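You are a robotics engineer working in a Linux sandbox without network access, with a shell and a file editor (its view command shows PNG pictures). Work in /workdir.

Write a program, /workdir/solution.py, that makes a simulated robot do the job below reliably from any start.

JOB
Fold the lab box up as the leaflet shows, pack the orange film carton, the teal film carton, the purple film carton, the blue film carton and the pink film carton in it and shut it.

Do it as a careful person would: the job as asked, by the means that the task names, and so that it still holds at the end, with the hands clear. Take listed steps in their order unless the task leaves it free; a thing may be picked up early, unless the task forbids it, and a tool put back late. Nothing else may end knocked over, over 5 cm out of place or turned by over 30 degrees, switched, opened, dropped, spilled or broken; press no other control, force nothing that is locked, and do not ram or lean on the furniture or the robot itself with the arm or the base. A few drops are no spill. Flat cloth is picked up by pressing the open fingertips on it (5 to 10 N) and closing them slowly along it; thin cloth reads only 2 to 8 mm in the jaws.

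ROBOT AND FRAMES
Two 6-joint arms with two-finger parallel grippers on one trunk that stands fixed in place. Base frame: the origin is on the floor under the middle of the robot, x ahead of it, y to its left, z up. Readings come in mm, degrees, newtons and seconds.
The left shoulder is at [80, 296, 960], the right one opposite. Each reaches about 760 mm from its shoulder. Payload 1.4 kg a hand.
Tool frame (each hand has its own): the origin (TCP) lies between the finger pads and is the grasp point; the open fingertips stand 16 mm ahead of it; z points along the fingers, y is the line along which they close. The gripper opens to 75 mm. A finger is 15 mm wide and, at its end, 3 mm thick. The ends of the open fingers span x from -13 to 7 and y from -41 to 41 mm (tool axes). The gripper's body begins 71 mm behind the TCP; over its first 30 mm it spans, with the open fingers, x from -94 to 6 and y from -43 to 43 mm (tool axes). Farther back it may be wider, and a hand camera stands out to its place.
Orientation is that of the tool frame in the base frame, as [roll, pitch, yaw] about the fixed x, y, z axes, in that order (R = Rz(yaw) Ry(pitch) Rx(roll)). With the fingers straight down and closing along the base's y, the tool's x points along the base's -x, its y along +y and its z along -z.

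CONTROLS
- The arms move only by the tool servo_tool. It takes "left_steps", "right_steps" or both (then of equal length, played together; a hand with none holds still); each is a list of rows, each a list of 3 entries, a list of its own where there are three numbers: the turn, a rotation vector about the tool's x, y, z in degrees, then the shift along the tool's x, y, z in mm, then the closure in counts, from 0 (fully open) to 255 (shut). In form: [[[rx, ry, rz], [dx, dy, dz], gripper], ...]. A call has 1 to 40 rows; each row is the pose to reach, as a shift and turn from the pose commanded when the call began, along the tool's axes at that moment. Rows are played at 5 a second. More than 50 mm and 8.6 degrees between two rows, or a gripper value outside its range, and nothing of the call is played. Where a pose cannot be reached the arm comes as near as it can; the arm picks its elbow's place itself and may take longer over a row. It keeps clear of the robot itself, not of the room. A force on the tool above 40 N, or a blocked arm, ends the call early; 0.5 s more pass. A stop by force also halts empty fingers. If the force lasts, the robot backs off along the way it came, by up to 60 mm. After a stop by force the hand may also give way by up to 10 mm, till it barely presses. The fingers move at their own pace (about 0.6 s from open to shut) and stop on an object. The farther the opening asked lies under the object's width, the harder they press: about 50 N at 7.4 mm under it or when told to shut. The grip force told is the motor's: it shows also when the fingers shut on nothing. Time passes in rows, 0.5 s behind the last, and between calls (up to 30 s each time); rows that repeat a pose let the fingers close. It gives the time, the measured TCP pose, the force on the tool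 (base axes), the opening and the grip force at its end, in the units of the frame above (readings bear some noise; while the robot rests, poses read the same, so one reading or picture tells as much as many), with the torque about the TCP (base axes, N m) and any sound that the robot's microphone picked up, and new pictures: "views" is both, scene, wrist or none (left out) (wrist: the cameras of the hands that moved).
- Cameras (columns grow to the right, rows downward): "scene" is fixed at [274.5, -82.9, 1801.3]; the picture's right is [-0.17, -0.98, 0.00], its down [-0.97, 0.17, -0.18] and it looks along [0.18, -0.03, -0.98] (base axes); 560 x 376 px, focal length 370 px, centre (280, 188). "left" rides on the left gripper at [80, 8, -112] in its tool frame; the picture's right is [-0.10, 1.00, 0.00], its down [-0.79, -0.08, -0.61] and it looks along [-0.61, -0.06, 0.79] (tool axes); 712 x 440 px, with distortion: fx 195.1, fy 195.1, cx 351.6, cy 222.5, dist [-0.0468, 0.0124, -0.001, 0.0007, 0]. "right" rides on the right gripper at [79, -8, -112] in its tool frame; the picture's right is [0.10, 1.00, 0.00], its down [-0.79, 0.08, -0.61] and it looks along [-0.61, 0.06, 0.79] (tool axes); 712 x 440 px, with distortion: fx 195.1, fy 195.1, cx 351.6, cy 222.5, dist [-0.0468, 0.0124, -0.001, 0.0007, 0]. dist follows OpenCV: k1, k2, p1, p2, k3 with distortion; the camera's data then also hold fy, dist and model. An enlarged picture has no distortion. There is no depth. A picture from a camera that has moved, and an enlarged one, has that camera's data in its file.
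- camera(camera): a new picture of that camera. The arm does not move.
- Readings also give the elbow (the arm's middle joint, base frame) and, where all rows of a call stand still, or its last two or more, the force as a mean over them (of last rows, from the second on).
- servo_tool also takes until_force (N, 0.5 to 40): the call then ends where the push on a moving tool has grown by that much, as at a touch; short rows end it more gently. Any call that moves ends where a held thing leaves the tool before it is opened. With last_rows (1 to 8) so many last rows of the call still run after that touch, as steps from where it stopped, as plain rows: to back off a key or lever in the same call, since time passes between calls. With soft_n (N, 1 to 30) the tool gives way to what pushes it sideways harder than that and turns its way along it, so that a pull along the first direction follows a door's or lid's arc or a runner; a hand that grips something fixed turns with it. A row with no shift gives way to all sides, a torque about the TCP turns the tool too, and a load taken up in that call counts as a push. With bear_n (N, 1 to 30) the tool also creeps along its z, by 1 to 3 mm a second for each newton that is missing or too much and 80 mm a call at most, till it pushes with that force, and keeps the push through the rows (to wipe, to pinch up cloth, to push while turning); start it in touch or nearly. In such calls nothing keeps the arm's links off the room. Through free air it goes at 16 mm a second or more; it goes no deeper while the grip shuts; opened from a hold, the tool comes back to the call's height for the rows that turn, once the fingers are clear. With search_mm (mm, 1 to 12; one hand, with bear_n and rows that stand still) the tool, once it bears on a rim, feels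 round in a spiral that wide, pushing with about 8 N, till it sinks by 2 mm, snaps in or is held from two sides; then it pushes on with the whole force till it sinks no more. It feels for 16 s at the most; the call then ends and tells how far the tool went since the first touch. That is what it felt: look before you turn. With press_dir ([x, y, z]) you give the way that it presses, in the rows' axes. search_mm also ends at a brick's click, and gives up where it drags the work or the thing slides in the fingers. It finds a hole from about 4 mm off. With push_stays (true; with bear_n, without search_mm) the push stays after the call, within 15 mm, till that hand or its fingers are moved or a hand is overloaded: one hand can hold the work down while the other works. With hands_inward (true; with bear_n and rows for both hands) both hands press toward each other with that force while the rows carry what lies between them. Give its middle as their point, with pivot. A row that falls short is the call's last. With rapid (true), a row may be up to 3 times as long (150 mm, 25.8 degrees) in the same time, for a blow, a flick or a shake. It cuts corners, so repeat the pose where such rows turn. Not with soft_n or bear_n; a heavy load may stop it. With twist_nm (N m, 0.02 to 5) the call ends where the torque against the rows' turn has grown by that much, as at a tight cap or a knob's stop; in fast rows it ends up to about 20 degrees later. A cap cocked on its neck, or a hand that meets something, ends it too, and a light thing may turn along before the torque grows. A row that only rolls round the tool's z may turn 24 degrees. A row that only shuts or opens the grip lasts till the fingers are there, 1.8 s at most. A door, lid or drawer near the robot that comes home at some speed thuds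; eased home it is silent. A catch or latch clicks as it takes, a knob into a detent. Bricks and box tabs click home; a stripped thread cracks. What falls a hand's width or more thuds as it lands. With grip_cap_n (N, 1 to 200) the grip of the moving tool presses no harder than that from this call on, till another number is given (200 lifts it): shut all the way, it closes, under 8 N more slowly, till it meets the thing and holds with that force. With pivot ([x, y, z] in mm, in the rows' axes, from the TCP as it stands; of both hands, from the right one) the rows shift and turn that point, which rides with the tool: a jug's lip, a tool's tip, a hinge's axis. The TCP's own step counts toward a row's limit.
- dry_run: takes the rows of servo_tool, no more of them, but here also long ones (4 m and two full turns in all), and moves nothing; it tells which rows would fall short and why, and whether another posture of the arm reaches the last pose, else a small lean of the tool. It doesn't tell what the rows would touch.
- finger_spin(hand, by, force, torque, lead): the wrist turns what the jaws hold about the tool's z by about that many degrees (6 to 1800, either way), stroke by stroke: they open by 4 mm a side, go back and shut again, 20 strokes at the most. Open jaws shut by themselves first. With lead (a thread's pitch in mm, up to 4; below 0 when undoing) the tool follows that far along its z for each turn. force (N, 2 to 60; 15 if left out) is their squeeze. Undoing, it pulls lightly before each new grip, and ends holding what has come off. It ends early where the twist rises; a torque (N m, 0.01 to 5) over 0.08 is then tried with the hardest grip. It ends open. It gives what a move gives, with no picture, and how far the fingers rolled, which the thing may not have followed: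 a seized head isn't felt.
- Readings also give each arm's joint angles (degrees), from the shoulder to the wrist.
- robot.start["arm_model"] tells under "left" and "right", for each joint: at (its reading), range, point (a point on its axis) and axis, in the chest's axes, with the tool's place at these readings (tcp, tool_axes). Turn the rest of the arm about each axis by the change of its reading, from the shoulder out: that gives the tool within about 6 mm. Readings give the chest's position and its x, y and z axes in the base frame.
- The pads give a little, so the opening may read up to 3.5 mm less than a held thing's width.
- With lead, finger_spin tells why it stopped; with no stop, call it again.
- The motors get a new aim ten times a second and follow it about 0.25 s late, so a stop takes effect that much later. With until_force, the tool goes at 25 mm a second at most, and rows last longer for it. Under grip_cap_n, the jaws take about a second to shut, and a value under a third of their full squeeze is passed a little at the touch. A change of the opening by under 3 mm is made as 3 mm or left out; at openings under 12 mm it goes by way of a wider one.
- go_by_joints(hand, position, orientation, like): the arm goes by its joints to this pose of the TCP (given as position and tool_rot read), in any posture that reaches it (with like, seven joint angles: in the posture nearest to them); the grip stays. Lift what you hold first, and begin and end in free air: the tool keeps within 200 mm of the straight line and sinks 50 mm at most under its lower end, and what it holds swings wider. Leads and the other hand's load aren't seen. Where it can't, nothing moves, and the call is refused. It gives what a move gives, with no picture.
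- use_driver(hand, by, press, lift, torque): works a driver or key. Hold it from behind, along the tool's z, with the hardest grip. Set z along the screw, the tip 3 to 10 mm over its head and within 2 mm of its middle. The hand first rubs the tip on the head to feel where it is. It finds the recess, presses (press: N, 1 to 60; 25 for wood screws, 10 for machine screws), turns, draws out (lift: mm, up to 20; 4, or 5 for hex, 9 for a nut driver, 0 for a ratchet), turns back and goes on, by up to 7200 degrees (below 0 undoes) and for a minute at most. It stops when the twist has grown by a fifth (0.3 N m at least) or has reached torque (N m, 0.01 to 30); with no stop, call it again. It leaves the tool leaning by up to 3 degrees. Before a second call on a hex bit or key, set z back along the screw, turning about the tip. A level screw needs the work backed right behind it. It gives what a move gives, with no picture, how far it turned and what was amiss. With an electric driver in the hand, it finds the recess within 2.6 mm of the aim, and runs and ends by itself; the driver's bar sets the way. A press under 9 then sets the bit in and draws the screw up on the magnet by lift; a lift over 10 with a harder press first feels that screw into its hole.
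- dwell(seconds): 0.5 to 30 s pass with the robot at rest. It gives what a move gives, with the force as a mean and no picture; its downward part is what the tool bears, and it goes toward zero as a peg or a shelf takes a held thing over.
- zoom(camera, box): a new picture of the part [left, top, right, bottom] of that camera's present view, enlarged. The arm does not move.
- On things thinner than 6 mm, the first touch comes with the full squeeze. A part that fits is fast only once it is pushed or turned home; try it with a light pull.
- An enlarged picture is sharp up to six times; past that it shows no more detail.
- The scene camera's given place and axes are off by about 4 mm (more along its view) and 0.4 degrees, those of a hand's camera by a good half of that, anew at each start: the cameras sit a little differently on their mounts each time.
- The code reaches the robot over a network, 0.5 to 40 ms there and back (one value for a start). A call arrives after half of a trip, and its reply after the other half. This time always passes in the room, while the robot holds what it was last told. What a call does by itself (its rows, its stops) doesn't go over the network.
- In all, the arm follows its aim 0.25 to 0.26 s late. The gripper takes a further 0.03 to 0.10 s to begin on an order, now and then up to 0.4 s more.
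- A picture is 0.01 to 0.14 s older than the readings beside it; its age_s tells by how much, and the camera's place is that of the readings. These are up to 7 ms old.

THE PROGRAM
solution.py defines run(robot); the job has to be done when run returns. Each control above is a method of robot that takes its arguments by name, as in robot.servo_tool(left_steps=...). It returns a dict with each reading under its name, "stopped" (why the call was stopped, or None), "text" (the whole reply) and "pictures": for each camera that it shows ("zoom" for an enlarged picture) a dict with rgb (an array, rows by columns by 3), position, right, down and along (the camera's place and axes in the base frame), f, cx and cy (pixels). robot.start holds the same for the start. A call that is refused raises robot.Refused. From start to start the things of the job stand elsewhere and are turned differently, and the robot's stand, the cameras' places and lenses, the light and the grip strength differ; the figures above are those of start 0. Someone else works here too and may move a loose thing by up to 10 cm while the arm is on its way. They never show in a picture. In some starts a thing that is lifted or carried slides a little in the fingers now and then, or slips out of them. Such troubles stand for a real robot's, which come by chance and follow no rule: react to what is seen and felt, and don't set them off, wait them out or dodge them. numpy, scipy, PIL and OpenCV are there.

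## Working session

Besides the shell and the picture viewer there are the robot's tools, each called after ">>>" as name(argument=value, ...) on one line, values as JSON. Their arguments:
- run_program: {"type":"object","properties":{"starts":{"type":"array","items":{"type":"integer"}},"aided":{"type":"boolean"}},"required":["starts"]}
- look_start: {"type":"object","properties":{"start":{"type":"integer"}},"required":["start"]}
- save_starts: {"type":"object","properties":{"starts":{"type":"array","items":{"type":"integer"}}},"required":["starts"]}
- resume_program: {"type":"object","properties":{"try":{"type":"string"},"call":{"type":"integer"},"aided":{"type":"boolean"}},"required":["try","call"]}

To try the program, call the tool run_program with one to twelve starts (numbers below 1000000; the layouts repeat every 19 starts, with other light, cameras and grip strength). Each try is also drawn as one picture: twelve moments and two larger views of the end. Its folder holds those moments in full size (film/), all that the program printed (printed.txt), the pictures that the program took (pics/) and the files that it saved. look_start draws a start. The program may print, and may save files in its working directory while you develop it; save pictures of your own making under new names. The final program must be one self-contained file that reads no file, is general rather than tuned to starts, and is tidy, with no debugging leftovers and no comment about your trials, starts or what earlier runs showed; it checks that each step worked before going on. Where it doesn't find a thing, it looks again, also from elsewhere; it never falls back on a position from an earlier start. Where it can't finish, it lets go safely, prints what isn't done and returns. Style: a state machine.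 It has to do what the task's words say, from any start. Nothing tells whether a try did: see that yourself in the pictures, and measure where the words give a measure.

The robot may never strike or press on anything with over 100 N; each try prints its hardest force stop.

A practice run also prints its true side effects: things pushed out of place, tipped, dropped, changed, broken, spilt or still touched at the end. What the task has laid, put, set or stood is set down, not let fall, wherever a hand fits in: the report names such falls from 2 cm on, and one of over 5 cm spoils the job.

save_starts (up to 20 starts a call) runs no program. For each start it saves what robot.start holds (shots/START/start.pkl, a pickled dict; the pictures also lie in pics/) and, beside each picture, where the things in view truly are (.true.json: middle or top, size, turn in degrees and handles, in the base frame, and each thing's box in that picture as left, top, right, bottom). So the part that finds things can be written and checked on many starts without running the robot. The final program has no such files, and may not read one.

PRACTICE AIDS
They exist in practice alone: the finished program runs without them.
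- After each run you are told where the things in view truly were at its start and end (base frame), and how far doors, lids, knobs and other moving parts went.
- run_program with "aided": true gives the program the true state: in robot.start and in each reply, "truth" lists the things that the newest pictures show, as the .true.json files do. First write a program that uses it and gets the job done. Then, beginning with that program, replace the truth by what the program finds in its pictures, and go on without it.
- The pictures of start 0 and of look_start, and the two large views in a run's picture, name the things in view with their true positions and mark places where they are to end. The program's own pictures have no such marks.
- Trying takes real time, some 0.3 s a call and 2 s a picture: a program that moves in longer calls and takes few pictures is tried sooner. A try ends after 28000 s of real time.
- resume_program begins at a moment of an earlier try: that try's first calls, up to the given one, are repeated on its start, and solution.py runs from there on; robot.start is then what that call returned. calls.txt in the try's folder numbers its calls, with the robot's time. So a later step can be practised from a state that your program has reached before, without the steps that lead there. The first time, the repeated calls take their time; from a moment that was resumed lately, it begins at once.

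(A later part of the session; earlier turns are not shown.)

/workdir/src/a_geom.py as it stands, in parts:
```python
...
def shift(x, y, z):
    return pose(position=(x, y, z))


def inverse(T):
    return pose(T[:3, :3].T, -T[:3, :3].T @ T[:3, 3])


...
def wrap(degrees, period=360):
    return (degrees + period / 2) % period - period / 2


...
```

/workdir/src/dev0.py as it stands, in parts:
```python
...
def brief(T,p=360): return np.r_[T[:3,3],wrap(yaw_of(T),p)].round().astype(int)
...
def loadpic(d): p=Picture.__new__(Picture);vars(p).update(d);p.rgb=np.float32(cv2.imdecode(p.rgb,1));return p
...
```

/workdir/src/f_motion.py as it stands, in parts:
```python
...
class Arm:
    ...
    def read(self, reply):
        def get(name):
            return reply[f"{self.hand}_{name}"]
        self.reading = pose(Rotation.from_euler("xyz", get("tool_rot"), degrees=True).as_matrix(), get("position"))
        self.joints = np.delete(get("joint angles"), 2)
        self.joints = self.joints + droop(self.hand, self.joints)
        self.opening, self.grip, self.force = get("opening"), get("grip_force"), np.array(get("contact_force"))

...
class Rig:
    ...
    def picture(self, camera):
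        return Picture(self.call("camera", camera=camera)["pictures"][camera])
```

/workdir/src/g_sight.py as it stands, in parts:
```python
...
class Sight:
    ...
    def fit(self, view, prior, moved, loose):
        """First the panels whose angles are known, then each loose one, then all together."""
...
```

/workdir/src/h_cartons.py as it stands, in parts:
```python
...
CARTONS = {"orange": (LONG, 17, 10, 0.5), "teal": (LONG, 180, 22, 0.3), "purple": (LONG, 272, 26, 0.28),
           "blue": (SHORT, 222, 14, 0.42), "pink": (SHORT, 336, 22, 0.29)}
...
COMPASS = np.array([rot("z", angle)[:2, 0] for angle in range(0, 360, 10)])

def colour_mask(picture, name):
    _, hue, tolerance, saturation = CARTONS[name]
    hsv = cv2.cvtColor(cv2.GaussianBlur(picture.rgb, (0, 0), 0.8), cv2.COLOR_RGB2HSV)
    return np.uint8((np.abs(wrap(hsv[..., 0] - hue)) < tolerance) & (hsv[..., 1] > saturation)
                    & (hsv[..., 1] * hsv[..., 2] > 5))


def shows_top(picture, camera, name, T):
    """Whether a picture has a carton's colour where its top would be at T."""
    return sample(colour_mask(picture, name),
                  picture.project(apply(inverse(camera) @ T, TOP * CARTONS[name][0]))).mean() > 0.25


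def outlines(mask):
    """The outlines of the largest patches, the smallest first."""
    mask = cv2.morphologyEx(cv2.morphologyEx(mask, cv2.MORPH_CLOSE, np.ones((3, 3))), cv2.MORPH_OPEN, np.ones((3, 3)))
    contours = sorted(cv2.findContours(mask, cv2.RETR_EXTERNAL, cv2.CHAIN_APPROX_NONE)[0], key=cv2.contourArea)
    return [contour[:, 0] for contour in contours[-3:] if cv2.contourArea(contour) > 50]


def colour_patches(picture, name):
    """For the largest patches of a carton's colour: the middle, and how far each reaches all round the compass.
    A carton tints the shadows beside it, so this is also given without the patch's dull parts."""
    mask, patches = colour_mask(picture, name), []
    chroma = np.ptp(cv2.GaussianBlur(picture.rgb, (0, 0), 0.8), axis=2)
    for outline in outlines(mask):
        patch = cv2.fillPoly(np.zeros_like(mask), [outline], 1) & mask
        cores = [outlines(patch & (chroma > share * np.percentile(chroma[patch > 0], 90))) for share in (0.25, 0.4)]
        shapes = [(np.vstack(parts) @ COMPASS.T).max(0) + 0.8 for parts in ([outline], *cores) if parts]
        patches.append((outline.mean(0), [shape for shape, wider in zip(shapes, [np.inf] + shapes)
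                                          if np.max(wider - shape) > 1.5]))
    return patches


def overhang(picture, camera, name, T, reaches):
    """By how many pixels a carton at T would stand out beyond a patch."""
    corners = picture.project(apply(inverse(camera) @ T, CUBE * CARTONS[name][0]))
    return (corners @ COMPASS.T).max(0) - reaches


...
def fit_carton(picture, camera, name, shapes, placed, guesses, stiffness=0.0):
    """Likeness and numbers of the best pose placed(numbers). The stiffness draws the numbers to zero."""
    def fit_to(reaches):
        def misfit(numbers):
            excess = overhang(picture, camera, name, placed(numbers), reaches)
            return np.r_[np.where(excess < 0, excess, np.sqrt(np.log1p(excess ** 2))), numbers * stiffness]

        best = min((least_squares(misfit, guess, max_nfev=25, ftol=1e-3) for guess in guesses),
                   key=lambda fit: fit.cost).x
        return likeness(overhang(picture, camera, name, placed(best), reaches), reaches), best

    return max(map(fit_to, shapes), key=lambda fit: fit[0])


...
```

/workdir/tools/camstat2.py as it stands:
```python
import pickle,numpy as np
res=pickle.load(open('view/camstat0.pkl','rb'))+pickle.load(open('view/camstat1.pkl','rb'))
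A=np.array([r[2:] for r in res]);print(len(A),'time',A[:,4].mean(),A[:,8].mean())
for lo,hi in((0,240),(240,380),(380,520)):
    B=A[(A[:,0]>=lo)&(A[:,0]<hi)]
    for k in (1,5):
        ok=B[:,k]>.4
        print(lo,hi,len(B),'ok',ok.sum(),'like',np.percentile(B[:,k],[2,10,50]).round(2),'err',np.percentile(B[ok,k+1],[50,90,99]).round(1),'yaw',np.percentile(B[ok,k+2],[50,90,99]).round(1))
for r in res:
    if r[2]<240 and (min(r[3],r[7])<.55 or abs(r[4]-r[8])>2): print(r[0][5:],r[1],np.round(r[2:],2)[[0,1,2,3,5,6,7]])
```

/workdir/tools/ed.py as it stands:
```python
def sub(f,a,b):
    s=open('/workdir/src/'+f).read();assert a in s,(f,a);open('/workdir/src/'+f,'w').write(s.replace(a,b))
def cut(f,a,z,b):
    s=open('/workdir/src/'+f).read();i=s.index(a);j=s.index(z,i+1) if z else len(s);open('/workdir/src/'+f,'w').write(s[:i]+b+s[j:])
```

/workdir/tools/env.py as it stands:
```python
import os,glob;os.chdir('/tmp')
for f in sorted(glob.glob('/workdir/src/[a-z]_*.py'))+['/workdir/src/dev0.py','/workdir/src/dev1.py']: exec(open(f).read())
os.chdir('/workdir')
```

View /workdir/view/m.png

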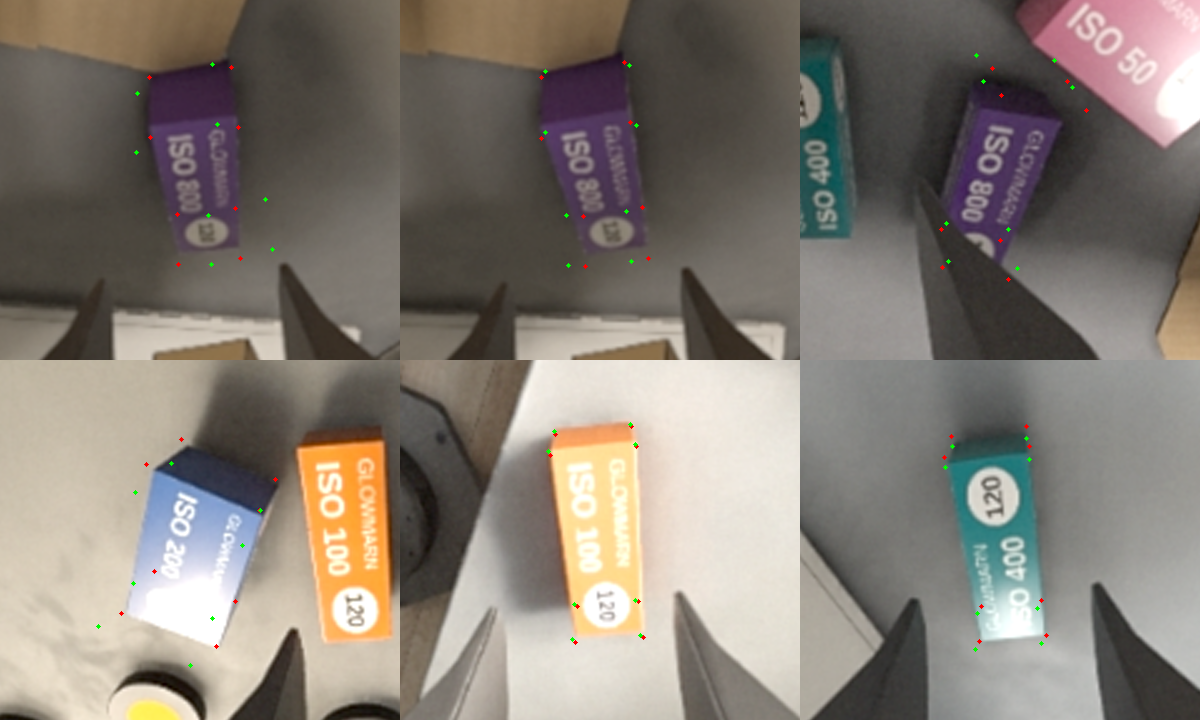

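```bash
cd /workdir && python3 - <<'E'
exec(open('/workdir/tools/ed.py').read())
cut('h_cartons.py','def colour_mask','def shows_top','''def colour_mask(picture, name, leniency=1):
    _, hue, tolerance, saturation = CARTONS[name]
    hsv = cv2.cvtColor(cv2.GaussianBlur(picture.rgb, (0, 0), 0.8), cv2.COLOR_RGB2HSV)
    return np.uint8((np.abs(wrap(hsv[..., 0] - hue)) < tolerance * leniency) & (hsv[..., 1] > saturation / leniency)
                    & (hsv[..., 1] * hsv[..., 2] > 5 / leniency))


''')
cut('h_cartons.py','def colour_patches','def overhang','''def colour_patches(picture, name):
    """For the largest patches of a carton's colour: the middle, and shapes, each of which tells how far the patch
    reaches all round the compass. As a carton tints the shadows beside it and pales in glare, the first shape is
    followed by some without the patch's dull parts and one with the pale parts next to it."""
    mask, patches = colour_mask(picture, name), []
    chroma = np.ptp(cv2.GaussianBlur(picture.rgb, (0, 0), 0.8), axis=2)
    pale = outlines(colour_mask(picture, name, 1.6))
    for outline in outlines(mask):
        patch = cv2.fillPoly(np.zeros_like(mask), [outline], 1) & mask
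        cores = [outlines(patch & (chroma > share * np.percentile(chroma[patch > 0], 90))) for share in (0.25, 0.4)]
        around = [part for part in pale if cv2.pointPolygonTest(part, outline[0].tolist(), False) >= 0]
        plain, *others = [(np.vstack(parts) @ COMPASS.T).max(0) + 0.8 for parts in ([outline], *cores, around) if parts]
        patches.append((outline.mean(0), [plain] + [shape for shape in others if np.abs(shape - plain).max() > 2]))
    return patches


''')
sub('h_cartons.py','''    return max(map(fit_to, shapes), key=lambda fit: fit[0])
''','''    plain = fit_to(shapes[0])
    others = map(fit_to, shapes[1:] if plain[0] < 0.75 else ())
    return max((fit for fit in others if fit[0] > max(plain[0] + 0.15, 0.55)), key=lambda fit: fit[0], default=plain)
''')
E
sed -i 's/^import pickle,numpy as np/import pickle,numpy as np;np.set_printoptions(suppress=True)/' tools/camstat2.py
(python3 tools/camstat.py 0 & python3 tools/camstat.py 1; wait);python3 tools/camstat2.py
```

```text
1075 time 0.02847183582394622 0.07110418452772983
0 240 422 ok 407 like [0.29 0.72 0.89] err [2.8 6.1 9.4] yaw [0.5 1.3 3.1]
0 240 422 ok 414 like [0.44 0.78 0.89] err [2.8 6.1 9.5] yaw [0.5 1.3 2.5]
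240 380 231 ok 168 like [0.   0.22 0.62] err [ 5.2 12.2 44.2] yaw [ 1.   8.2 86.4]
240 380 231 ok 177 like [0.   0.22 0.71] err [ 5.2 12.1 29.2] yaw [ 0.9  6.2 86.1]
380 520 422 ok 305 like [0.   0.22 0.63] err [ 5.7 14.6 40.5] yaw [ 1.9 46.2 84.6]
380 520 422 ok 338 like [0.   0.22 0.77] err [ 5.6 12.1 33.3] yaw [ 1.4 11.1 81. ]
113_start10/cam_752.pkl teal [231.99   0.24  16.31  46.38   0.24  16.31  46.38]
114_start12/cam_137.pkl blue [218.53   0.38  12.71   5.71   0.38  12.71   5.71]
117_start102/cam_122.pkl pink [187.51   0.51   7.72   8.73   0.88   1.57   0.47]
117_start102/cam_69.pkl teal [238.58   0.44  14.19   2.51   0.44  14.19   2.51]
117_start102/cam_69.pkl pink [235.7    0.21  12.65   9.22   0.21  12.65   9.22]
117_start108/cam_722.pkl teal [210.19   0.51   4.03   1.53   0.51   4.03   1.53]
133_start205/cam_162.pkl orange [207.37   0.21   9.4    6.8    0.87   3.     0.3 ]
133_start207/cam_135.pkl blue [234.23   0.2   17.77  23.68   0.2   17.77  23.68]
133_start209/cam_89.pkl teal [210.3    0.52   0.92   4.59   0.52   0.92   4.59]
133_start211/cam_180.pkl purple [207.61   0.32   2.97   7.07   0.6    4.57   0.49]
133_start211/cam_230.pkl purple [208.32   0.34   4.15   8.39   0.34   4.15   8.39]
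133_start211/cam_258.pkl purple [228.33   0.48   6.81   1.08   0.76   6.85   0.76]
133_start211/cam_882.pkl orange [212.43   0.16  15.14   5.52   0.87   1.34   0.85]
113_start13/cam_714.pkl teal [216.76   0.54   3.08   1.16   0.86   2.23   0.66]
114_start12/cam_866.pkl blue [210.51   0.51   3.37   1.44   0.51   3.37   1.44]
117_start102/cam_125.pkl purple [217.02   0.24   7.15   6.57   0.24   7.15   6.57]
117_start102/cam_125.pkl pink [207.3    0.37  11.23   0.32   0.73  10.15   0.88]
117_start111/cam_115.pkl purple [210.86   0.52   5.64   4.18   0.74   6.59   0.38]
133_start202/cam_707.pkl orange [208.47   0.46   1.23   0.71   0.81   2.85   0.02]
133_start203/cam_126.pkl purple [231.36   0.44  13.68  75.07   0.44  13.68  75.07]
133_start205/cam_137.pkl orange [207.53   0.33   7.1    5.29   0.87   2.52   0.06]
133_start205/cam_187.pkl orange [207.74   0.23  10.04   6.82   0.87   2.66   0.57]
133_start211/cam_155.pkl purple [211.1    0.26   4.18  15.72   0.26   4.18  15.72]
133_start211/cam_205.pkl purple [208.61   0.36   3.45   7.27   0.36   3.45   7.27]
133_start211/cam_255.pkl purple [208.03   0.48   7.81   0.41   0.48   7.81   0.41]
133_start211/cam_261.pkl purple [204.98   0.5    4.05   1.93   0.5    4.05   1.93]
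133_start211/cam_907.pkl orange [212.37   0.15  13.64   4.14   0.91   3.18   1.39]
```

```bash
cd /workdir && cat src/f_motion.py; head -12 src/a_geom.py; ./lg 133_start200 2500 pack;  ./lg 133_start207 2500 pack
```

```text
# ---------------------------------------------------------------- moving the soft arms

STIFFNESS = np.array([80, 80, 80, 10, 10, 10.0])          # N m per radian
STICTION = np.array([0.42, 1.05, 0.78, 0.6, 0.62, 0.6])   # degrees by which a joint trails its command
SAG = np.array([0, 0.17, 0.11, 0.03, 0, 0])
TIP, TIP_EDGE = (0, 0, 16), (7, 0, 16)   # on the tool: the middle of the fingers' ends, and their edge by the camera
WIDEST = 75


class Trouble(Exception):
    """A step did not go as it should."""


def tilt(hand, lean=0.0, yaw=0.0, pitch=0.0):
    """A turn from straight down, mirrored for the right hand. A lean points the fingers towards
    the other hand's side, a pitch points them ahead."""
    return rot("y", -pitch) @ rot("x", -lean * SIDE[hand]) @ rot("z", yaw * SIDE[hand])


class Aim:
    """Where a hand is to be: its point `at` on `place` of a frame, turned from straight down by `turn`,
    with the fingers at `opening` and that point pushing with `force`."""

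    def __init__(self, frame, place, turn, opening, at=TIP, force=(0, 0, 0)):
        rotation = frame[:3, :3] @ turn @ DOWN
        self.at, self.opening = np.array(at, float), opening
        self.pose = pose(rotation, apply(frame, place) - rotation @ self.at)
        self.force = frame[:3, :3] @ np.array(force, float)

    @staticmethod
    def of(T, opening, at=TIP, force=(0, 0, 0)):
        return Aim(np.eye(4), apply(T, at), T[:3, :3] @ DOWN, opening, at, force)

    def rows_from(self, start, pace):
        way = np.linalg.norm(apply(self.pose, self.at) - apply(start.pose, self.at))
        turn = np.linalg.norm(turn_of(start.pose[:3, :3].T @ self.pose[:3, :3]))
        push = np.abs(self.force - start.force) / (1.5, 1.5, 6)
        return int(np.ceil(max(1, way / pace, turn / min(pace / 2, 8), *push) - 0.01))

    def part_from(self, start, s):
        pivot = shift(*self.at)
        T = blend(start.pose @ pivot, self.pose @ pivot, s) @ inverse(pivot)
        return Aim.of(T, self.opening, (1 - s) * start.at + s * self.at, (1 - s) * start.force + s * self.force)


class Arm:
    def __init__(self, hand, reply):
        self.hand = hand
        self.error = NO_ERROR
        self.heading = np.zeros(6)   # the way each joint last went
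        self.read(reply)
        self.forget_command()
        self.mount = inverse(self.reading) @ Picture(reply["pictures"][hand]).place

    def read(self, reply):
        def get(name):
            return reply[f"{self.hand}_{name}"]
        self.reading = pose(Rotation.from_euler("xyz", get("tool_rot"), degrees=True).as_matrix(), get("position"))
        self.joints = np.delete(get("joint angles"), 2)
        self.joints = self.joints + droop(self.hand, self.joints)
        self.opening, self.grip, self.force = get("opening"), get("grip_force"), np.array(get("contact_force"))

    @property
    def pose(self):
        return forward(self.hand, self.joints, self.error)

    def reaches(self, T, margin=3):
        return joints_for(self.hand, T, self.error)[1] > margin

    def raised(self, T, height):
        """A pose lifted till the fingertips are that high over the table, and drawn in till the arm reaches it."""
        T = shift(0, 0, max(TABLE + height - apply(T, TIP)[2], 0)) @ T
        inward = unit((arm_base(self.hand) - T[:3, 3]) * (1, 1, 0))
        poses = (shift(*(inward * way)) @ T for way in range(0, 200, 4))
        return next((U for U in poses if self.reaches(U, 2)), T)

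    def forget_command(self):
        self.command, self.aim = self.reading, Aim.of(self.pose, self.opening)

    def commands(self, aims):
        """The poses to command so that friction, sag and load leave the hand at these aims."""
        last = self.joints
        for aim in aims:
            q = joints_for(self.hand, aim.pose, self.error)[0]
            self.heading = np.clip(self.heading + (q - last) / 0.03, -1, 1)
            T, points, axes = chain(self.hand, q)
            torque = np.cross(axes, apply(T, aim.at) - points) @ aim.force / 1000
            lead = STICTION * self.heading - SAG - droop(self.hand, q) + np.degrees(torque / STIFFNESS)
            last = q
            yield forward(self.hand, np.clip(q + lead, JOINT_RANGE[:, 0] + 1.5, JOINT_RANGE[:, 1] - 1.5))


class Rig:
    """The robot's controls, in terms of aims."""

    def __init__(self, robot):
        self.robot, self.clicks = robot, 0
        self.arms = {hand: Arm(hand, robot.start) for hand in HANDS}

    def call(self, control, **arguments):
        try:
            reply = getattr(self.robot, control)(**arguments)
        except self.robot.Refused as refusal:
            raise Trouble(f"{control} was refused: {refusal}")
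        if "left_position" in reply:
            self.clicks += sum(line.count("click") for line in reply["text"].splitlines() if line.startswith("heard"))
            for arm in self.arms.values():
                arm.read(reply)
        return reply

    def jump(self, hand, T):
        """Go through free air by the joints. This also sets the commanded pose, which drifts, anew."""
        angles = Rotation.from_matrix(T[:3, :3]).as_euler("xyz", degrees=True)
        reply = self.call("go_by_joints", hand=hand, position=T[:3, 3].tolist(), orientation=angles.tolist())
        self.arms[hand].forget_command()
        if reply["stopped"]:
            raise Trouble(reply["stopped"])
        self.arms[hand].command = T

    def travel(self, hand, aim, height=90):
        """Rise to a height over the table, swing across and come down on an aim in free air."""
        arm = self.arms[hand]
        start, end = (arm.raised(a.pose, height) for a in (arm.aim, aim))
        first, last = (joints_for(hand, T, arm.error)[0] for T in (start, end))
        count = int(np.linalg.norm(last - first) / 6) + 2
        swing = [forward(hand, q, arm.error) for q in np.linspace(first, last, count)]
        if arm.aim.force.any():
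            self.move(hand, Aim.of(arm.aim.pose, arm.aim.opening))
        self.move(hand, Aim.of(start, arm.aim.opening), *[Aim.of(T, aim.opening) for T in swing[1:]], aim, pace=30)
        self.jump(hand, arm.command)
        arm.aim = aim

    def rest(self, hand, height=90):
        aim = Aim(np.eye(4), (320, 300 * SIDE[hand], TABLE + 190), np.eye(3), 40)
        if not np.allclose(aim.pose, self.arms[hand].aim.pose, atol=0.5):
            self.travel(hand, aim, height)

    def set_jaws(self, hand, opening, rows=4, **options):
        aim = self.arms[hand].aim
        self.move(hand, *[Aim.of(aim.pose, opening, aim.at, aim.force)] * rows, **options)

    def move(self, hand, *aims, pace=25, **options):
        self.move_together({hand: aims}, pace, **options)

    def persist(self, hand, aims, pace=4, **options):
        """A panel that snaps away from a finger stops both arms; then both take their work up again."""
        other = other_hand(hand)
        paths, again = {hand: aims}, {hand: aims[-1:] * 4, other: [self.arms[other].aim] * 4}
        for tries_left in range(5, -1, -1):
            try:
                return self.move_together(paths, pace, **options)
            except Trouble as trouble:
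                if not tries_left or paths is again and "left the tool" not in str(trouble):
                    raise
                paths, pace = again, 4

    def move_together(self, paths, pace=25, **options):
        """Lead hands through equally many aims, by at most `pace` mm a row."""
        dense, last = {hand: [] for hand in paths}, {hand: self.arms[hand].aim for hand in paths}
        for aims in zip(*paths.values()):
            count = max(aim.rows_from(last[hand], pace) for hand, aim in zip(paths, aims))
            for hand, aim in zip(paths, aims):
                dense[hand] += [aim.part_from(last[hand], (k + 1) / count) for k in range(count)]
                last[hand] = aim
        poses = {hand: [self.arms[hand].command, *self.arms[hand].commands(dense[hand])] for hand in paths}
        rows = []
        for k, aims in enumerate(zip(*dense.values())):
            steps = [inverse(p[k]) @ p[k + 1] for p in poses.values()]
            count = 1 + int(max(max(np.linalg.norm(D[:3, 3]) / 48, np.linalg.norm(turn_of(D[:3, :3])) / 8.4)
                                for D in steps))
            rows += [{hand: (blend(poses[hand][k], poses[hand][k + 1], (i + 1) / count), aim)
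                      for hand, aim in zip(paths, aims)} for i in range(count)]
        for first in range(0, len(rows), 40):
            self.play(rows[first:first + 40], options)

    def play(self, rows, options):
        steps = {}
        for hand in rows[0]:
            origin = inverse(self.arms[hand].command)
            steps[hand + "_steps"] = [
                [turn_of((origin @ T)[:3, :3]).tolist(), (origin @ T)[:3, 3].tolist(),
                 int(np.clip(round(255 * (1 - aim.opening / WIDEST)), 0, 255))]
                for T, aim in (row[hand] for row in rows)]
        reply = self.call("servo_tool", **steps, **options)
        for hand, (T, aim) in rows[-1].items():
            self.arms[hand].command, self.arms[hand].aim = T, aim
        if reply["stopped"]:
            for arm in self.arms.values():
                arm.forget_command()
            raise Trouble(reply["stopped"])
        for hand, (T, aim) in rows[-1].items():
            if f"{hand} hand out of reach" in reply["text"]:
                self.arms[hand].forget_command()
                if distance(self.arms[hand].pose, aim.pose) > 20:
                    raise Trouble("a pose was out of reach")

    def wait(self, seconds):
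        self.call("dwell", seconds=seconds)

    def picture(self, camera):
        return Picture(self.call("camera", camera=camera)["pictures"][camera])
"""Folds the lab box from its flat blank, packs the five film cartons in it and shuts it.

A model of the box is fitted to the hand cameras' pictures. It gives the box's place, the angle of
each crease and the errors of both arms. The state machine, Job, is at the end of the file.
Lengths are in mm, angles in degrees and forces in N.
"""

from contextlib import suppress
from itertools import islice, product

import cv2
import numpy as np
== 133_start200
# pack 782 782 orange l c0 [520 284 -90]; -> z6,-6 803 teal l c0 [451 324 -90]; -> z7,-2
held 814 [0. 0. 0.] [0. 0. 0.] [1 0 -17 -1] 5
held 818 [0. 0. 0.] [0. 0. 0.] [1 -4 -21 0] 6
put 821 False [388 -12 743 -90] [-17 -16 0 0]
held 825 [0. 0. 0.] [0. 0. 0.] [0 -4 -17 0] 1
put 830 False [388 -12 743 -90] [-20 -17 0 0]
held 834 [0. 0. 0.] [0. 0. 0.] [-1 -3 -16 0] 0
put 839 False [388 -12 743 -90] [-19 -18 0 0]
TROUBLE 839 the teal carton does not go in pack>pack>lay_in
held 843 [0. 0. 0.] [0. 0. 0.] [-1 1 -20 0] 1
put 848 False [447 322 740 -90] [0 0 0 -1]
search teal 874 teal l c0 [446 325 -90]; -> z7,-2
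TEXT 888 heard: thud pack>pack>lay_in>travel
TEXT 888 row 6 (left): LEFT pack>pack>lay_in>travel TROUBLE
search teal 915 teal l c0 [463 325 83]; -> z7,-3 940 purple r c0 [556 -160 -90]; -> z3,-4 964 blue l c0 [280 392 0]; -> z20,0 990 pink r c42 [558 -253 -13]; -> z-4,1
held 1003 [0. 0. 0.] [0. 0. 0.] [-1 0 4 -1] 7
TEXT 1004 row 5 (right): LEFT pack>lay_down>travel TROUBLE
search pink 1031 pink r c15 [571 -238 -15]; -> z14,-6
held 1040 [5.7 0. 0. ] [0. 0. 0.] [-2 -3 5 -1] 0
# shut 1054 . . . . lid 84/84 flap 65/92; lid 83/84 flap 73/92;
# check_lid 1085 back 85/? lid 98/94 flap 55/85; lid 95/94 flap 69/85;
END 1094 t=2278 front 89 rim 93 NFE 90 NS 90 inner 86 FFE 90 FS 90 back 88 NBE 89 flap 85 FW 88 FBE 90 lid 94 NW 90
== 133_start207
# pack 680 680 orange l c15 [576 148 110]; -> z3,8 705 teal l c0 [448 284 -90]; -> z5,-3 726 purple l c0 [436 380 -60]; -> z5,-2
held 739 [0. 0. 0.] [0. 0. 0.] [2 -1 -24 0] 3
put 742 False [348 -7 743 -89] [-16 0 0 0]
held 746 [0. 0. 0.] [0. 0. 0.] [1 -2 -21 0] 0
put 751 False [349 -6 743 -89] [-19 0 0 1]
held 755 [0. 0. 0.] [0. 0. 0.] [0 -1 -21 0] 1
put 760 False [348 -8 743 -89] [-16 -2 0 0]
TROUBLE 760 the purple carton does not go in pack>pack>lay_in
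held 764 [0. 0. 0.] [0. 0. 0.] [1 0 -19 1] 0
put 769 False [436 380 740 -60] [1 1 0 1]
search purple 823 purple l c0 [435 385 -61]; -> z5,-3 846 blue r c0 [544 -160 -90]; -> z15,-6 873 pink r c0 [544 -232 -90]; -> z17,-5
# shut 895 . lid 66/66 flap 71/65; lid 64/63 flap 72/65; lid 82/82 flap 108/102; lid 84/84 flap 73/92; lid 84/85 flap 76/92;
# check_lid 926 back 87/? lid 95/95 flap 55/85; lid 94/95 flap 66/85;
END 935 t=1962 lid 95 front 89 flap 85 rim 95 NFE 90 NW 90 inner 84 NS 90 FW 94 back 88 NBE 89 FFE 90 FS 90 FBE 89
```

```bash
cd /workdir && grep -n -B2 -A10 "hand_%d" src/dev*.py | cut -c1-260; ls runs/*/hand_*.pkl | wc -l; grep -h "^held" runs/1[1-3]*/printed.txt | awk -F'[][]' '{print $6}' | awk '{if ($1>3||$1<-3||$3>6||$3<-6||$2>6||$2<-6) print}' | tr '\n' ';'
```

```text
src/dev0.py-93-    wrapm(Packer,'put',put)
src/dev0.py-94-    def ih(s,r,h,n,held):
src/dev0.py:95:        a=s.rig.arms[h];pickle.dump(dict(p=packpic(pre['pic']),mount=a.mount,name=n,held=held,tool=a.pose,true=S.true(n),t=S.things.get(n+' film carton'),opening=a.opening),open('hand_%d.pkl'%S.n,'wb'))
src/dev0.py-96-        D=inverse(held)@r;e=brief(inverse(a.pose@r)@S.true(n),180)*bool(S.things)
src/dev0.py-97-        if abs(e).max()>7 or abs(D[:3,3]).max()>5 or S.things and S.things[n+' film carton']['tilt']>4: log('  held',S.n,D[:3,3],turn_of(D[:3,:3]).round(),*((brief(inverse(a.pose@r)@S.true(n),180),S.things[n+' film carton']['tilt']) if S.things 
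src/dev0.py-98-    def cv(s,r,h):
src/dev0.py-99-        a=s.rig.arms[h];pickle.dump(dict(p=packpic(r[0]),camera=r[1],tool=a.pose,opening=a.opening,things=S.things,G=S.G,cartons=s.cartons,where=where(),state=s.sight.state),open('cam_%d.pkl'%S.n,'wb'))
src/dev0.py-100-    wrapm(Packer,'camera_view',cv)
src/dev0.py-101-    wrapm(Packer,'search',None,lambda s,*n:s.lost and not n and log(' search',*s.lost))
src/dev0.py-102-    def sj(s,h,o,rows=4,**k):
src/dev0.py-103-        if k.get('grip_cap_n')==8: log(' -> z%.0f,%.0f'%(tip_height(s.arms[h].aim.pose,s.arms[h].opening),(s.arms[h].pose-s.arms[h].aim.pose)[2,3]))
src/dev0.py-104-    wrapm(Rig,'set_jaws',None,sj)
src/dev0.py-105-    def cap(s,*a):
892
```

```bash
cd /workdir && cat > /tmp/hs.py <<'E'
exec(open('/workdir/tools/env.py').read())
np.set_printoptions(suppress=True)
rows=[];ims=[]
for f in sorted(glob.glob('runs/11[3-9]*/hand_*.pkl')+glob.glob('runs/13*/hand_*.pkl')):
    d=pickle.load(open(f,'rb'))
    if not d['t']: continue
    p=loadpic(d['p']);n=d['name'];held=d['held']
    e=brief(inverse(d['tool']@held)@d['true'],180)
    cp=colour_patches(p,n)
    if not cp: print(f,'none');continue
    l1,p1=fit_carton(p,d['mount'],n,cp[-1][1],lambda p:held@shift(p[0],0,0),[(0.1,)])
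    l2,p2=fit_carton(p,d['mount'],n,cp[-1][1],lambda p:held@shift(p[0],0,p[1]),[(0.1,0.1),(0.1,-15)])
    rows.append([e[0],e[2],l1,p1[0],l2,*p2])
    if abs(e[2])>8 or abs(p2[1])>6 or abs(e[0])>5 or l2<.4: print(f[5:],n,e,d['t']['tilt'],np.round([l1,p1[0]],2),np.round([l2,*p2],2),d['opening'])
A=np.array(rows);print(len(A));ok=A[:,4]>.5
print('like1',np.percentile(A[:,2],[5,25,50]),'like2',np.percentile(A[:,4],[5,25,50]))
print('x1',np.percentile((A[:,3]-A[:,0])[A[:,2]>.5],[1,10,50,90,99]).round(1),'x2',np.percentile((A[:,5]-A[:,0])[ok],[1,10,50,90,99]).round(1),'z2',np.percentile((A[:,6]-A[:,1])[ok],[1,10,50,90,99]).round(1),'z0',np.percentile(A[:,1],[1,10,50,90,99]))
E
python3 /tmp/hs.py
```

```text
113_start10/hand_135.pkl blue [-8  0  0  0] 1 [ 0.7 -2.2] [ 0.8 -1.4 -2.7] 36.1
113_start10/hand_157.pkl orange [6 2 3 0] 1 [0.6 5.7] [ 0.6  6.4 -0.8] 27.4
113_start10/hand_75.pkl teal [-6 -3  3 -1] 0 [ 0.6 -3. ] [ 0.6 -1.6 -1.6] 27.4
113_start10/hand_815.pkl purple [-7 -1  0 -1] 1 [0.2 0.9] [ 0.4 -0.2 12.9] 27.4
113_start10/hand_838.pkl blue [ 0  2 -2  0] 1 [0.5 0.8] [ 0.8  2.9 -7.7] 36.1
113_start11/hand_101.pkl blue [-6 -4  5  1] 1 [ 0.8 -3.4] [ 0.9 -2.7 -2.4] 36.6
113_start11/hand_1054.pkl blue [  7   1 -49   2] 0 [ 0.2 -9.2] [  0.8   4.4 -53.2] 35.7
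113_start11/hand_121.pkl pink [6 1 5 0] 0 [0.8 5.6] [0.8 5.5 0.2] 36.6
113_start11/hand_124.pkl pink [ 7 -3  3  0] 1 [0.9 6.8] [ 0.9  8.  -3. ] 36.6
113_start11/hand_166.pkl teal [8 5 3 0] 0 [0.5 5.3] [0.5 4.7 1.1] 27.6
113_start13/hand_722.pkl teal [-6  0  3  0] 0 [ 0.6 -0.5] [ 0.6  1.  -5.6] 27.6
113_start13/hand_77.pkl purple [ 8 -2  4  1] 0 [0.8 6.9] [ 0.9  8.5 -2.5] 27.6
113_start5/hand_721.pkl orange [0 0 1 1] 0 [0. 0.] [  0.1 -45.4 113.4] 27.4
113_start5/hand_775.pkl purple [ 2 -2  2 -1] 0 [0.6 4. ] [ 0.7  5.9 -6.4] 27.4
113_start6/hand_125.pkl orange [-8 -1 -2  0] 3 [0. 0.] [  0.  -53.3 108.8] 27.3
113_start6/hand_739.pkl orange [-1 -2 -1  0] 1 [0.4 0. ] [ 0.4 -1.7  9. ] 27.6
113_start6/hand_757.pkl teal [-8 -2 -1  1] 1 [ 0.7 -2.1] [ 0.8 -1.5 -2.7] 27.3
113_start6/hand_761.pkl teal [-3 -3  0 -1] 1 [0.5 0.5] [ 0.5  2.5 -8.8] 27.3
113_start6/hand_803.pkl blue [-6 -1  4  0] 0 [ 0.6 -1.1] [ 0.6  0.1 -2. ] 35.9
113_start9/hand_763.pkl orange [ 2  2 -2  1] 1 [0.1 0. ] [ 0.4  9.  28. ] 27.4
113_start9/hand_808.pkl purple [-1 -2  0  1] 0 [0.4 2.5] [ 0.4  3.3 -3.4] 27.4
113_start9/hand_829.pkl blue [1 1 1 1] 0 [0.6 2.8] [ 0.8  4.7 -7.1] 36.2
114_start1/hand_766.pkl teal [-1 -1  0  0] 1 [0.5 1.4] [ 0.7  3.3 -7.3] 27.6
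114_start1/hand_789.pkl purple [-3 -2  0  1] 0 [ 0.5 -0.9] [ 0.6  0.5 -7. ] 27.6
114_start11/hand_221.pkl purple [ 0 -4  0  0] 11 [0.3 0.2] [ 0.4  0.7 -1.6] 27.6
114_start11/hand_224.pkl purple [-4  2  5  1] 10 [0.3 0.6] [ 0.3 -0.1  2.1] 27.6
114_start11/hand_252.pkl orange [7 5 2 1] 0 [0. 0.] [  0.  -73.7  75.3] 27.6
114_start12/hand_102.pkl teal [-8 -1  4  0] 1 [ 0.6 -2.4] [ 0.6 -2.7  0.2] 27.5
114_start12/hand_75.pkl orange [8 0 3 0] 0 [0.9 2.1] [ 0.9  3.9 -1.7] 27.5
114_start12/hand_783.pkl purple [-6  5  2  1] 1 [ 0.8 -2.1] [ 0.7 -0.4 -4. ] 27.5
114_start12/hand_787.pkl purple [-1 -2  1  0] 1 [ 0.5 -0.3] [ 0.7  0.4 -6. ] 27.5
114_start12/hand_853.pkl teal [-1  1  1  0] 1 [0.2 0. ] [ 0.4  6.5 -6.8] 27.5
114_start12/hand_873.pkl blue [-7  0  1  0] 1 [ 0.6 -3.4] [ 0.7 -1.3 -8.1] 36.5
114_start12/hand_877.pkl blue [-6  1  2  1] 0 [ 0.7 -4.1] [ 0.8 -3.  -4.2] 36.5
114_start14/hand_77.pkl orange [6 2 5 0] 1 [0.7 9.8] [0.7 9.4 0.8] 27.4
114_start14/hand_80.pkl orange [11  0  5  0] 0 [0.8 9.9] [ 0.9 10.9 -2.6] 27.4
114_start14/hand_828.pkl pink [6 0 5 0] 0 [0.7 6.5] [ 0.7  7.2 -1.2] 36.3
114_start17/hand_152.pkl pink [8 0 3 0] 1 [0.8 6. ] [0.8 5.8 0.2] 36.2
114_start17/hand_155.pkl pink [6 1 2 0] 1 [0.6 5. ] [ 0.7  6.  -3.7] 36.2
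114_start17/hand_176.pkl orange [-6  1  1  0] 1 [ 0.8 -6.2] [ 0.8 -5.7 -0.9] 27.3
114_start17/hand_179.pkl orange [-6  0  3  0] 1 [ 0.8 -5.3] [ 0.9 -3.9 -2.7] 27.3
114_start17/hand_78.pkl teal [ 1 -1 -2  0] 8 [0.6 1.5] [ 0.7  1.4 -6.5] 27.3
114_start17/hand_888.pkl teal [-2 -2 -5  1] 4 [ 0.5 -1.3] [ 0.8  0.8 -8.5] 27.8
114_start18/hand_711.pkl orange [ 2 -3  0  0] 1 [ 0.3 -0.2] [ 0.4 -7.9  7.2] 27.5
114_start18/hand_80.pkl teal [ 7 -2  2 -1] 1 [0.5 5.7] [0.5 5.1 1.9] 27.5
114_start19/hand_102.pkl teal [  1   0 -12   0] 10 [ 0.5 -3.2] [ 0.5 -2.6 -2.1] 28.2
114_start19/hand_759.pkl teal [-4  0  1  0] 2 [ 0.4 -1.8] [ 0.5 -2.6  6.1] 27.4
114_start19/hand_787.pkl purple [-6 -3  0  0] 1 [ 0.5 -2.2] [ 0.5 -1.2 -4.2] 27.4
114_start19/hand_99.pkl teal [ 0 -4 -6  0] 10 [ 0.3 -1.8] [ 0.6 -0.4 -7.1] 28.3
117_start102/hand_134.pkl teal [ 6 -5  2 -1] 1 [0.5 1.9] [ 0.7  3.2 -3. ] 27.6
117_start102/hand_741.pkl orange [ 1 -3 -1  0] 1 [ 0.3 -0.7] [ 0.5 -4.1 14.2] 27.6
117_start102/hand_77.pkl blue [1 0 2 0] 1 [ 0.4 -0.4] [ 0.6  0.2 -6.2] 36.2
117_start102/hand_785.pkl purple [-3 -2  1  0] 1 [0.5 0. ] [ 0.5  1.6 -6.5] 27.6
117_start105/hand_139.pkl blue [-6  0  0  0] 0 [ 0.7 -0.7] [ 0.8  0.2 -2.6] 36.2
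117_start105/hand_184.pkl teal [6 1 1 0] 0 [0.5 2.8] [ 0.8  3.7 -5.2] 27.4
117_start105/hand_833.pkl orange [ 4 -2  0  0] 0 [0.4 4.3] [ 0.5  0.5 12.3] 27.4
117_start105/hand_856.pkl teal [-2 -4  1 -1] 0 [ 0.5 -1.1] [  0.6   1.4 -10. ] 27.4
117_start108/hand_805.pkl pink [-1  1 -6  1] 1 [ 0.5 -3.2] [ 0.9 -0.9 -9.3] 36.8
117_start108/hand_809.pkl pink [-4 -1 -7  1] 2 [  0.  -14.3] [ 0.7 -0.5 -9.3] 36.8
117_start111/hand_126.pkl purple [-6  0  1  1] 1 [ 0.7 -5.9] [ 0.7 -4.4 -1.7] 27.4
117_start111/hand_684.pkl orange [ 1 -1  1  0] 1 [0. 0.] [  0.1 -59.7 108.3] 27.4
117_start111/hand_778.pkl pink [7 2 0 1] 0 [0.9 4.4] [0.8 3.1 2.9] 36.3
117_start111/hand_80.pkl orange [1 0 1 0] 1 [0. 0.] [  0.1 -47.  106.2] 27.4
133_start200/hand_814.pkl teal [  1   0 -17  -1] 5 [ 0.4 -3.6] [  0.9   0.1 -14.3] 27.5
133_start200/hand_818.pkl teal [  1  -4 -21   0] 6 [ 0.4 -3. ] [  0.9   2.1 -19.8] 27.5
133_start200/hand_825.pkl teal [  0  -4 -17   0] 1 [ 0.4 -4.8] [  0.9   0.5 -21.3] 27.5
133_start200/hand_834.pkl teal [ -1  -3 -16   0] 0 [ 0.4 -4.7] [  0.9   0.4 -20.7] 27.5
133_start200/hand_843.pkl teal [ -1   1 -20   0] 1 [ 0.4 -5.5] [  0.9  -0.8 -19.7] 27.2
133_start201/hand_167.pkl teal [6 5 3 0] 0 [0.5 3.3] [0.5 2.8 0.9] 27.4
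133_start201/hand_189.pkl purple [ 3 -3  0  0] 80 [0.3 3. ] [  0.2   2.5 -13.1] 27.8
133_start201/hand_192.pkl purple [ 1 -2  1  0] 82 [0.3 3.5] [  0.3   4.2 -10.2] 27.8
133_start201/hand_225.pkl orange [7 4 2 1] 0 [0. 0.] [  0.1 -97.6  91.6] 27.4
133_start202/hand_128.pkl blue [-6  4  4  1] 1 [ 0.6 -4.3] [ 0.6 -4.3  0. ] 36.5
133_start203/hand_791.pkl orange [ 0 -1  3  0] 0 [0. 0.] [  0.1 -42.2  92.1] 27.5
133_start203/hand_795.pkl orange [ 0 -3 -3  0] 1 [0.3 0. ] [ 0.4 -4.7 15.2] 27.5
133_start204/hand_788.pkl purple [-4 -1  0  0] 1 [ 0.5 -1.4] [ 0.7 -0.5 -6.1] 27.3
133_start205/hand_121.pkl blue [3 1 4 0] 0 [0.6 4.2] [ 0.9  2.7 -6.5] 36.4
133_start205/hand_124.pkl blue [ 3 -1  2  0] 4 [0.6 3.5] [ 0.9  2.2 -6.1] 36.4
133_start206/hand_681.pkl orange [ 1 -1  1 -1] 0 [0. 0.] [  0.1 -44.9 100.7] 27.5
133_start206/hand_708.pkl teal [ 0 -3  2  0] 1 [0.5 2.9] [ 0.6  4.4 -6.8] 27.5
133_start206/hand_733.pkl purple [-1  2  2  0] 1 [0.2 4.2] [ 0.4  2.8 14.1] 27.2
133_start206/hand_80.pkl orange [-1  0  1  0] 1 [0. 0.] [  0.1 -43.3 111.1] 27.5
133_start207/hand_739.pkl purple [  2  -1 -24   0] 3 [ 0.3 -2.9] [  0.8   4.2 -26.2] 27.1
133_start207/hand_746.pkl purple [  1  -2 -21   0] 0 [ 0.3 -3.6] [  0.8   3.3 -27.8] 27.1
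133_start207/hand_755.pkl purple [  0  -1 -21   0] 1 [ 0.3 -3.2] [  0.8   3.6 -26.7] 27.1
133_start207/hand_764.pkl purple [  1   0 -19   1] 0 [ 0.3 -3.7] [  0.9   2.8 -25.8] 27.1
133_start207/hand_77.pkl teal [ 1 -1  2  0] 9 [0.4 2.4] [ 0.4  2.2 -4.6] 27.4
133_start208/hand_147.pkl orange [ 6 -1  3 -1] 1 [0.8 4.4] [ 0.8  4.5 -0.2] 27.5
133_start208/hand_737.pkl orange [-2 -2  1  0] 1 [  0.  -70.7] [  0.  -43.5  96. ] 27.5
133_start208/hand_832.pkl pink [ 3 -1  3  0] 0 [0.6 1.3] [ 0.5 -1.9 10.9] 36.5
133_start208/hand_99.pkl blue [-6 -7  2 -1] 0 [ 0.6 -2. ] [ 0.6 -2.   0. ] 36.5
133_start209/hand_117.pkl purple [-1  0  5  0] 0 [0.1 0.2] [ 0.1  1.2 -1.5] 27.3
133_start209/hand_734.pkl orange [ 2 -4  0  0] 1 [  0.  -72.1] [  0.3 -43.8  91.1] 27.3
133_start209/hand_782.pkl purple [-2 -3  1  0] 0 [0.6 1.6] [ 0.7  3.5 -6.4] 27.3
133_start210/hand_122.pkl pink [ 8 -3  2 -1] 1 [0.8 9.7] [ 0.8 10.3 -1.4] 36.4
133_start210/hand_125.pkl pink [9 0 3 0] 1 [0.8 9.7] [ 0.8 10.2 -1.1] 36.4
133_start210/hand_765.pkl orange [-1 -2 -1  1] 1 [ 0.3 -1.9] [ 0.5 -5.6 16.6] 27.6
133_start211/hand_102.pkl blue [6 1 6 0] 1 [0.8 3.2] [ 0.8  3.  -0.9] 36.2
133_start211/hand_75.pkl orange [ 4 -2  4 -1] 0 [0. 0.] [  0.1 -68.8  73.3] 27.2
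133_start211/hand_78.pkl orange [ 6  0  3 -1] 1 [0.6 4.1] [ 0.6  4.5 -0.7] 27.2
133_start211/hand_99.pkl blue [7 2 5 0] 0 [0.5 2. ] [ 0.7  2.4 -5.9] 36.2
573
like1 [0.3 0.5 0.7] like2 [0.4 0.6 0.8]
x1 [-3.6 -1.4  0.8  3.3  5.5] x2 [-4.6 -1.5  1.3  4.   6.5] z2 [-9.4 -7.1 -3.7  0.   4.7] z0 [-19.3  -1.    2.    4.    6. ]
```

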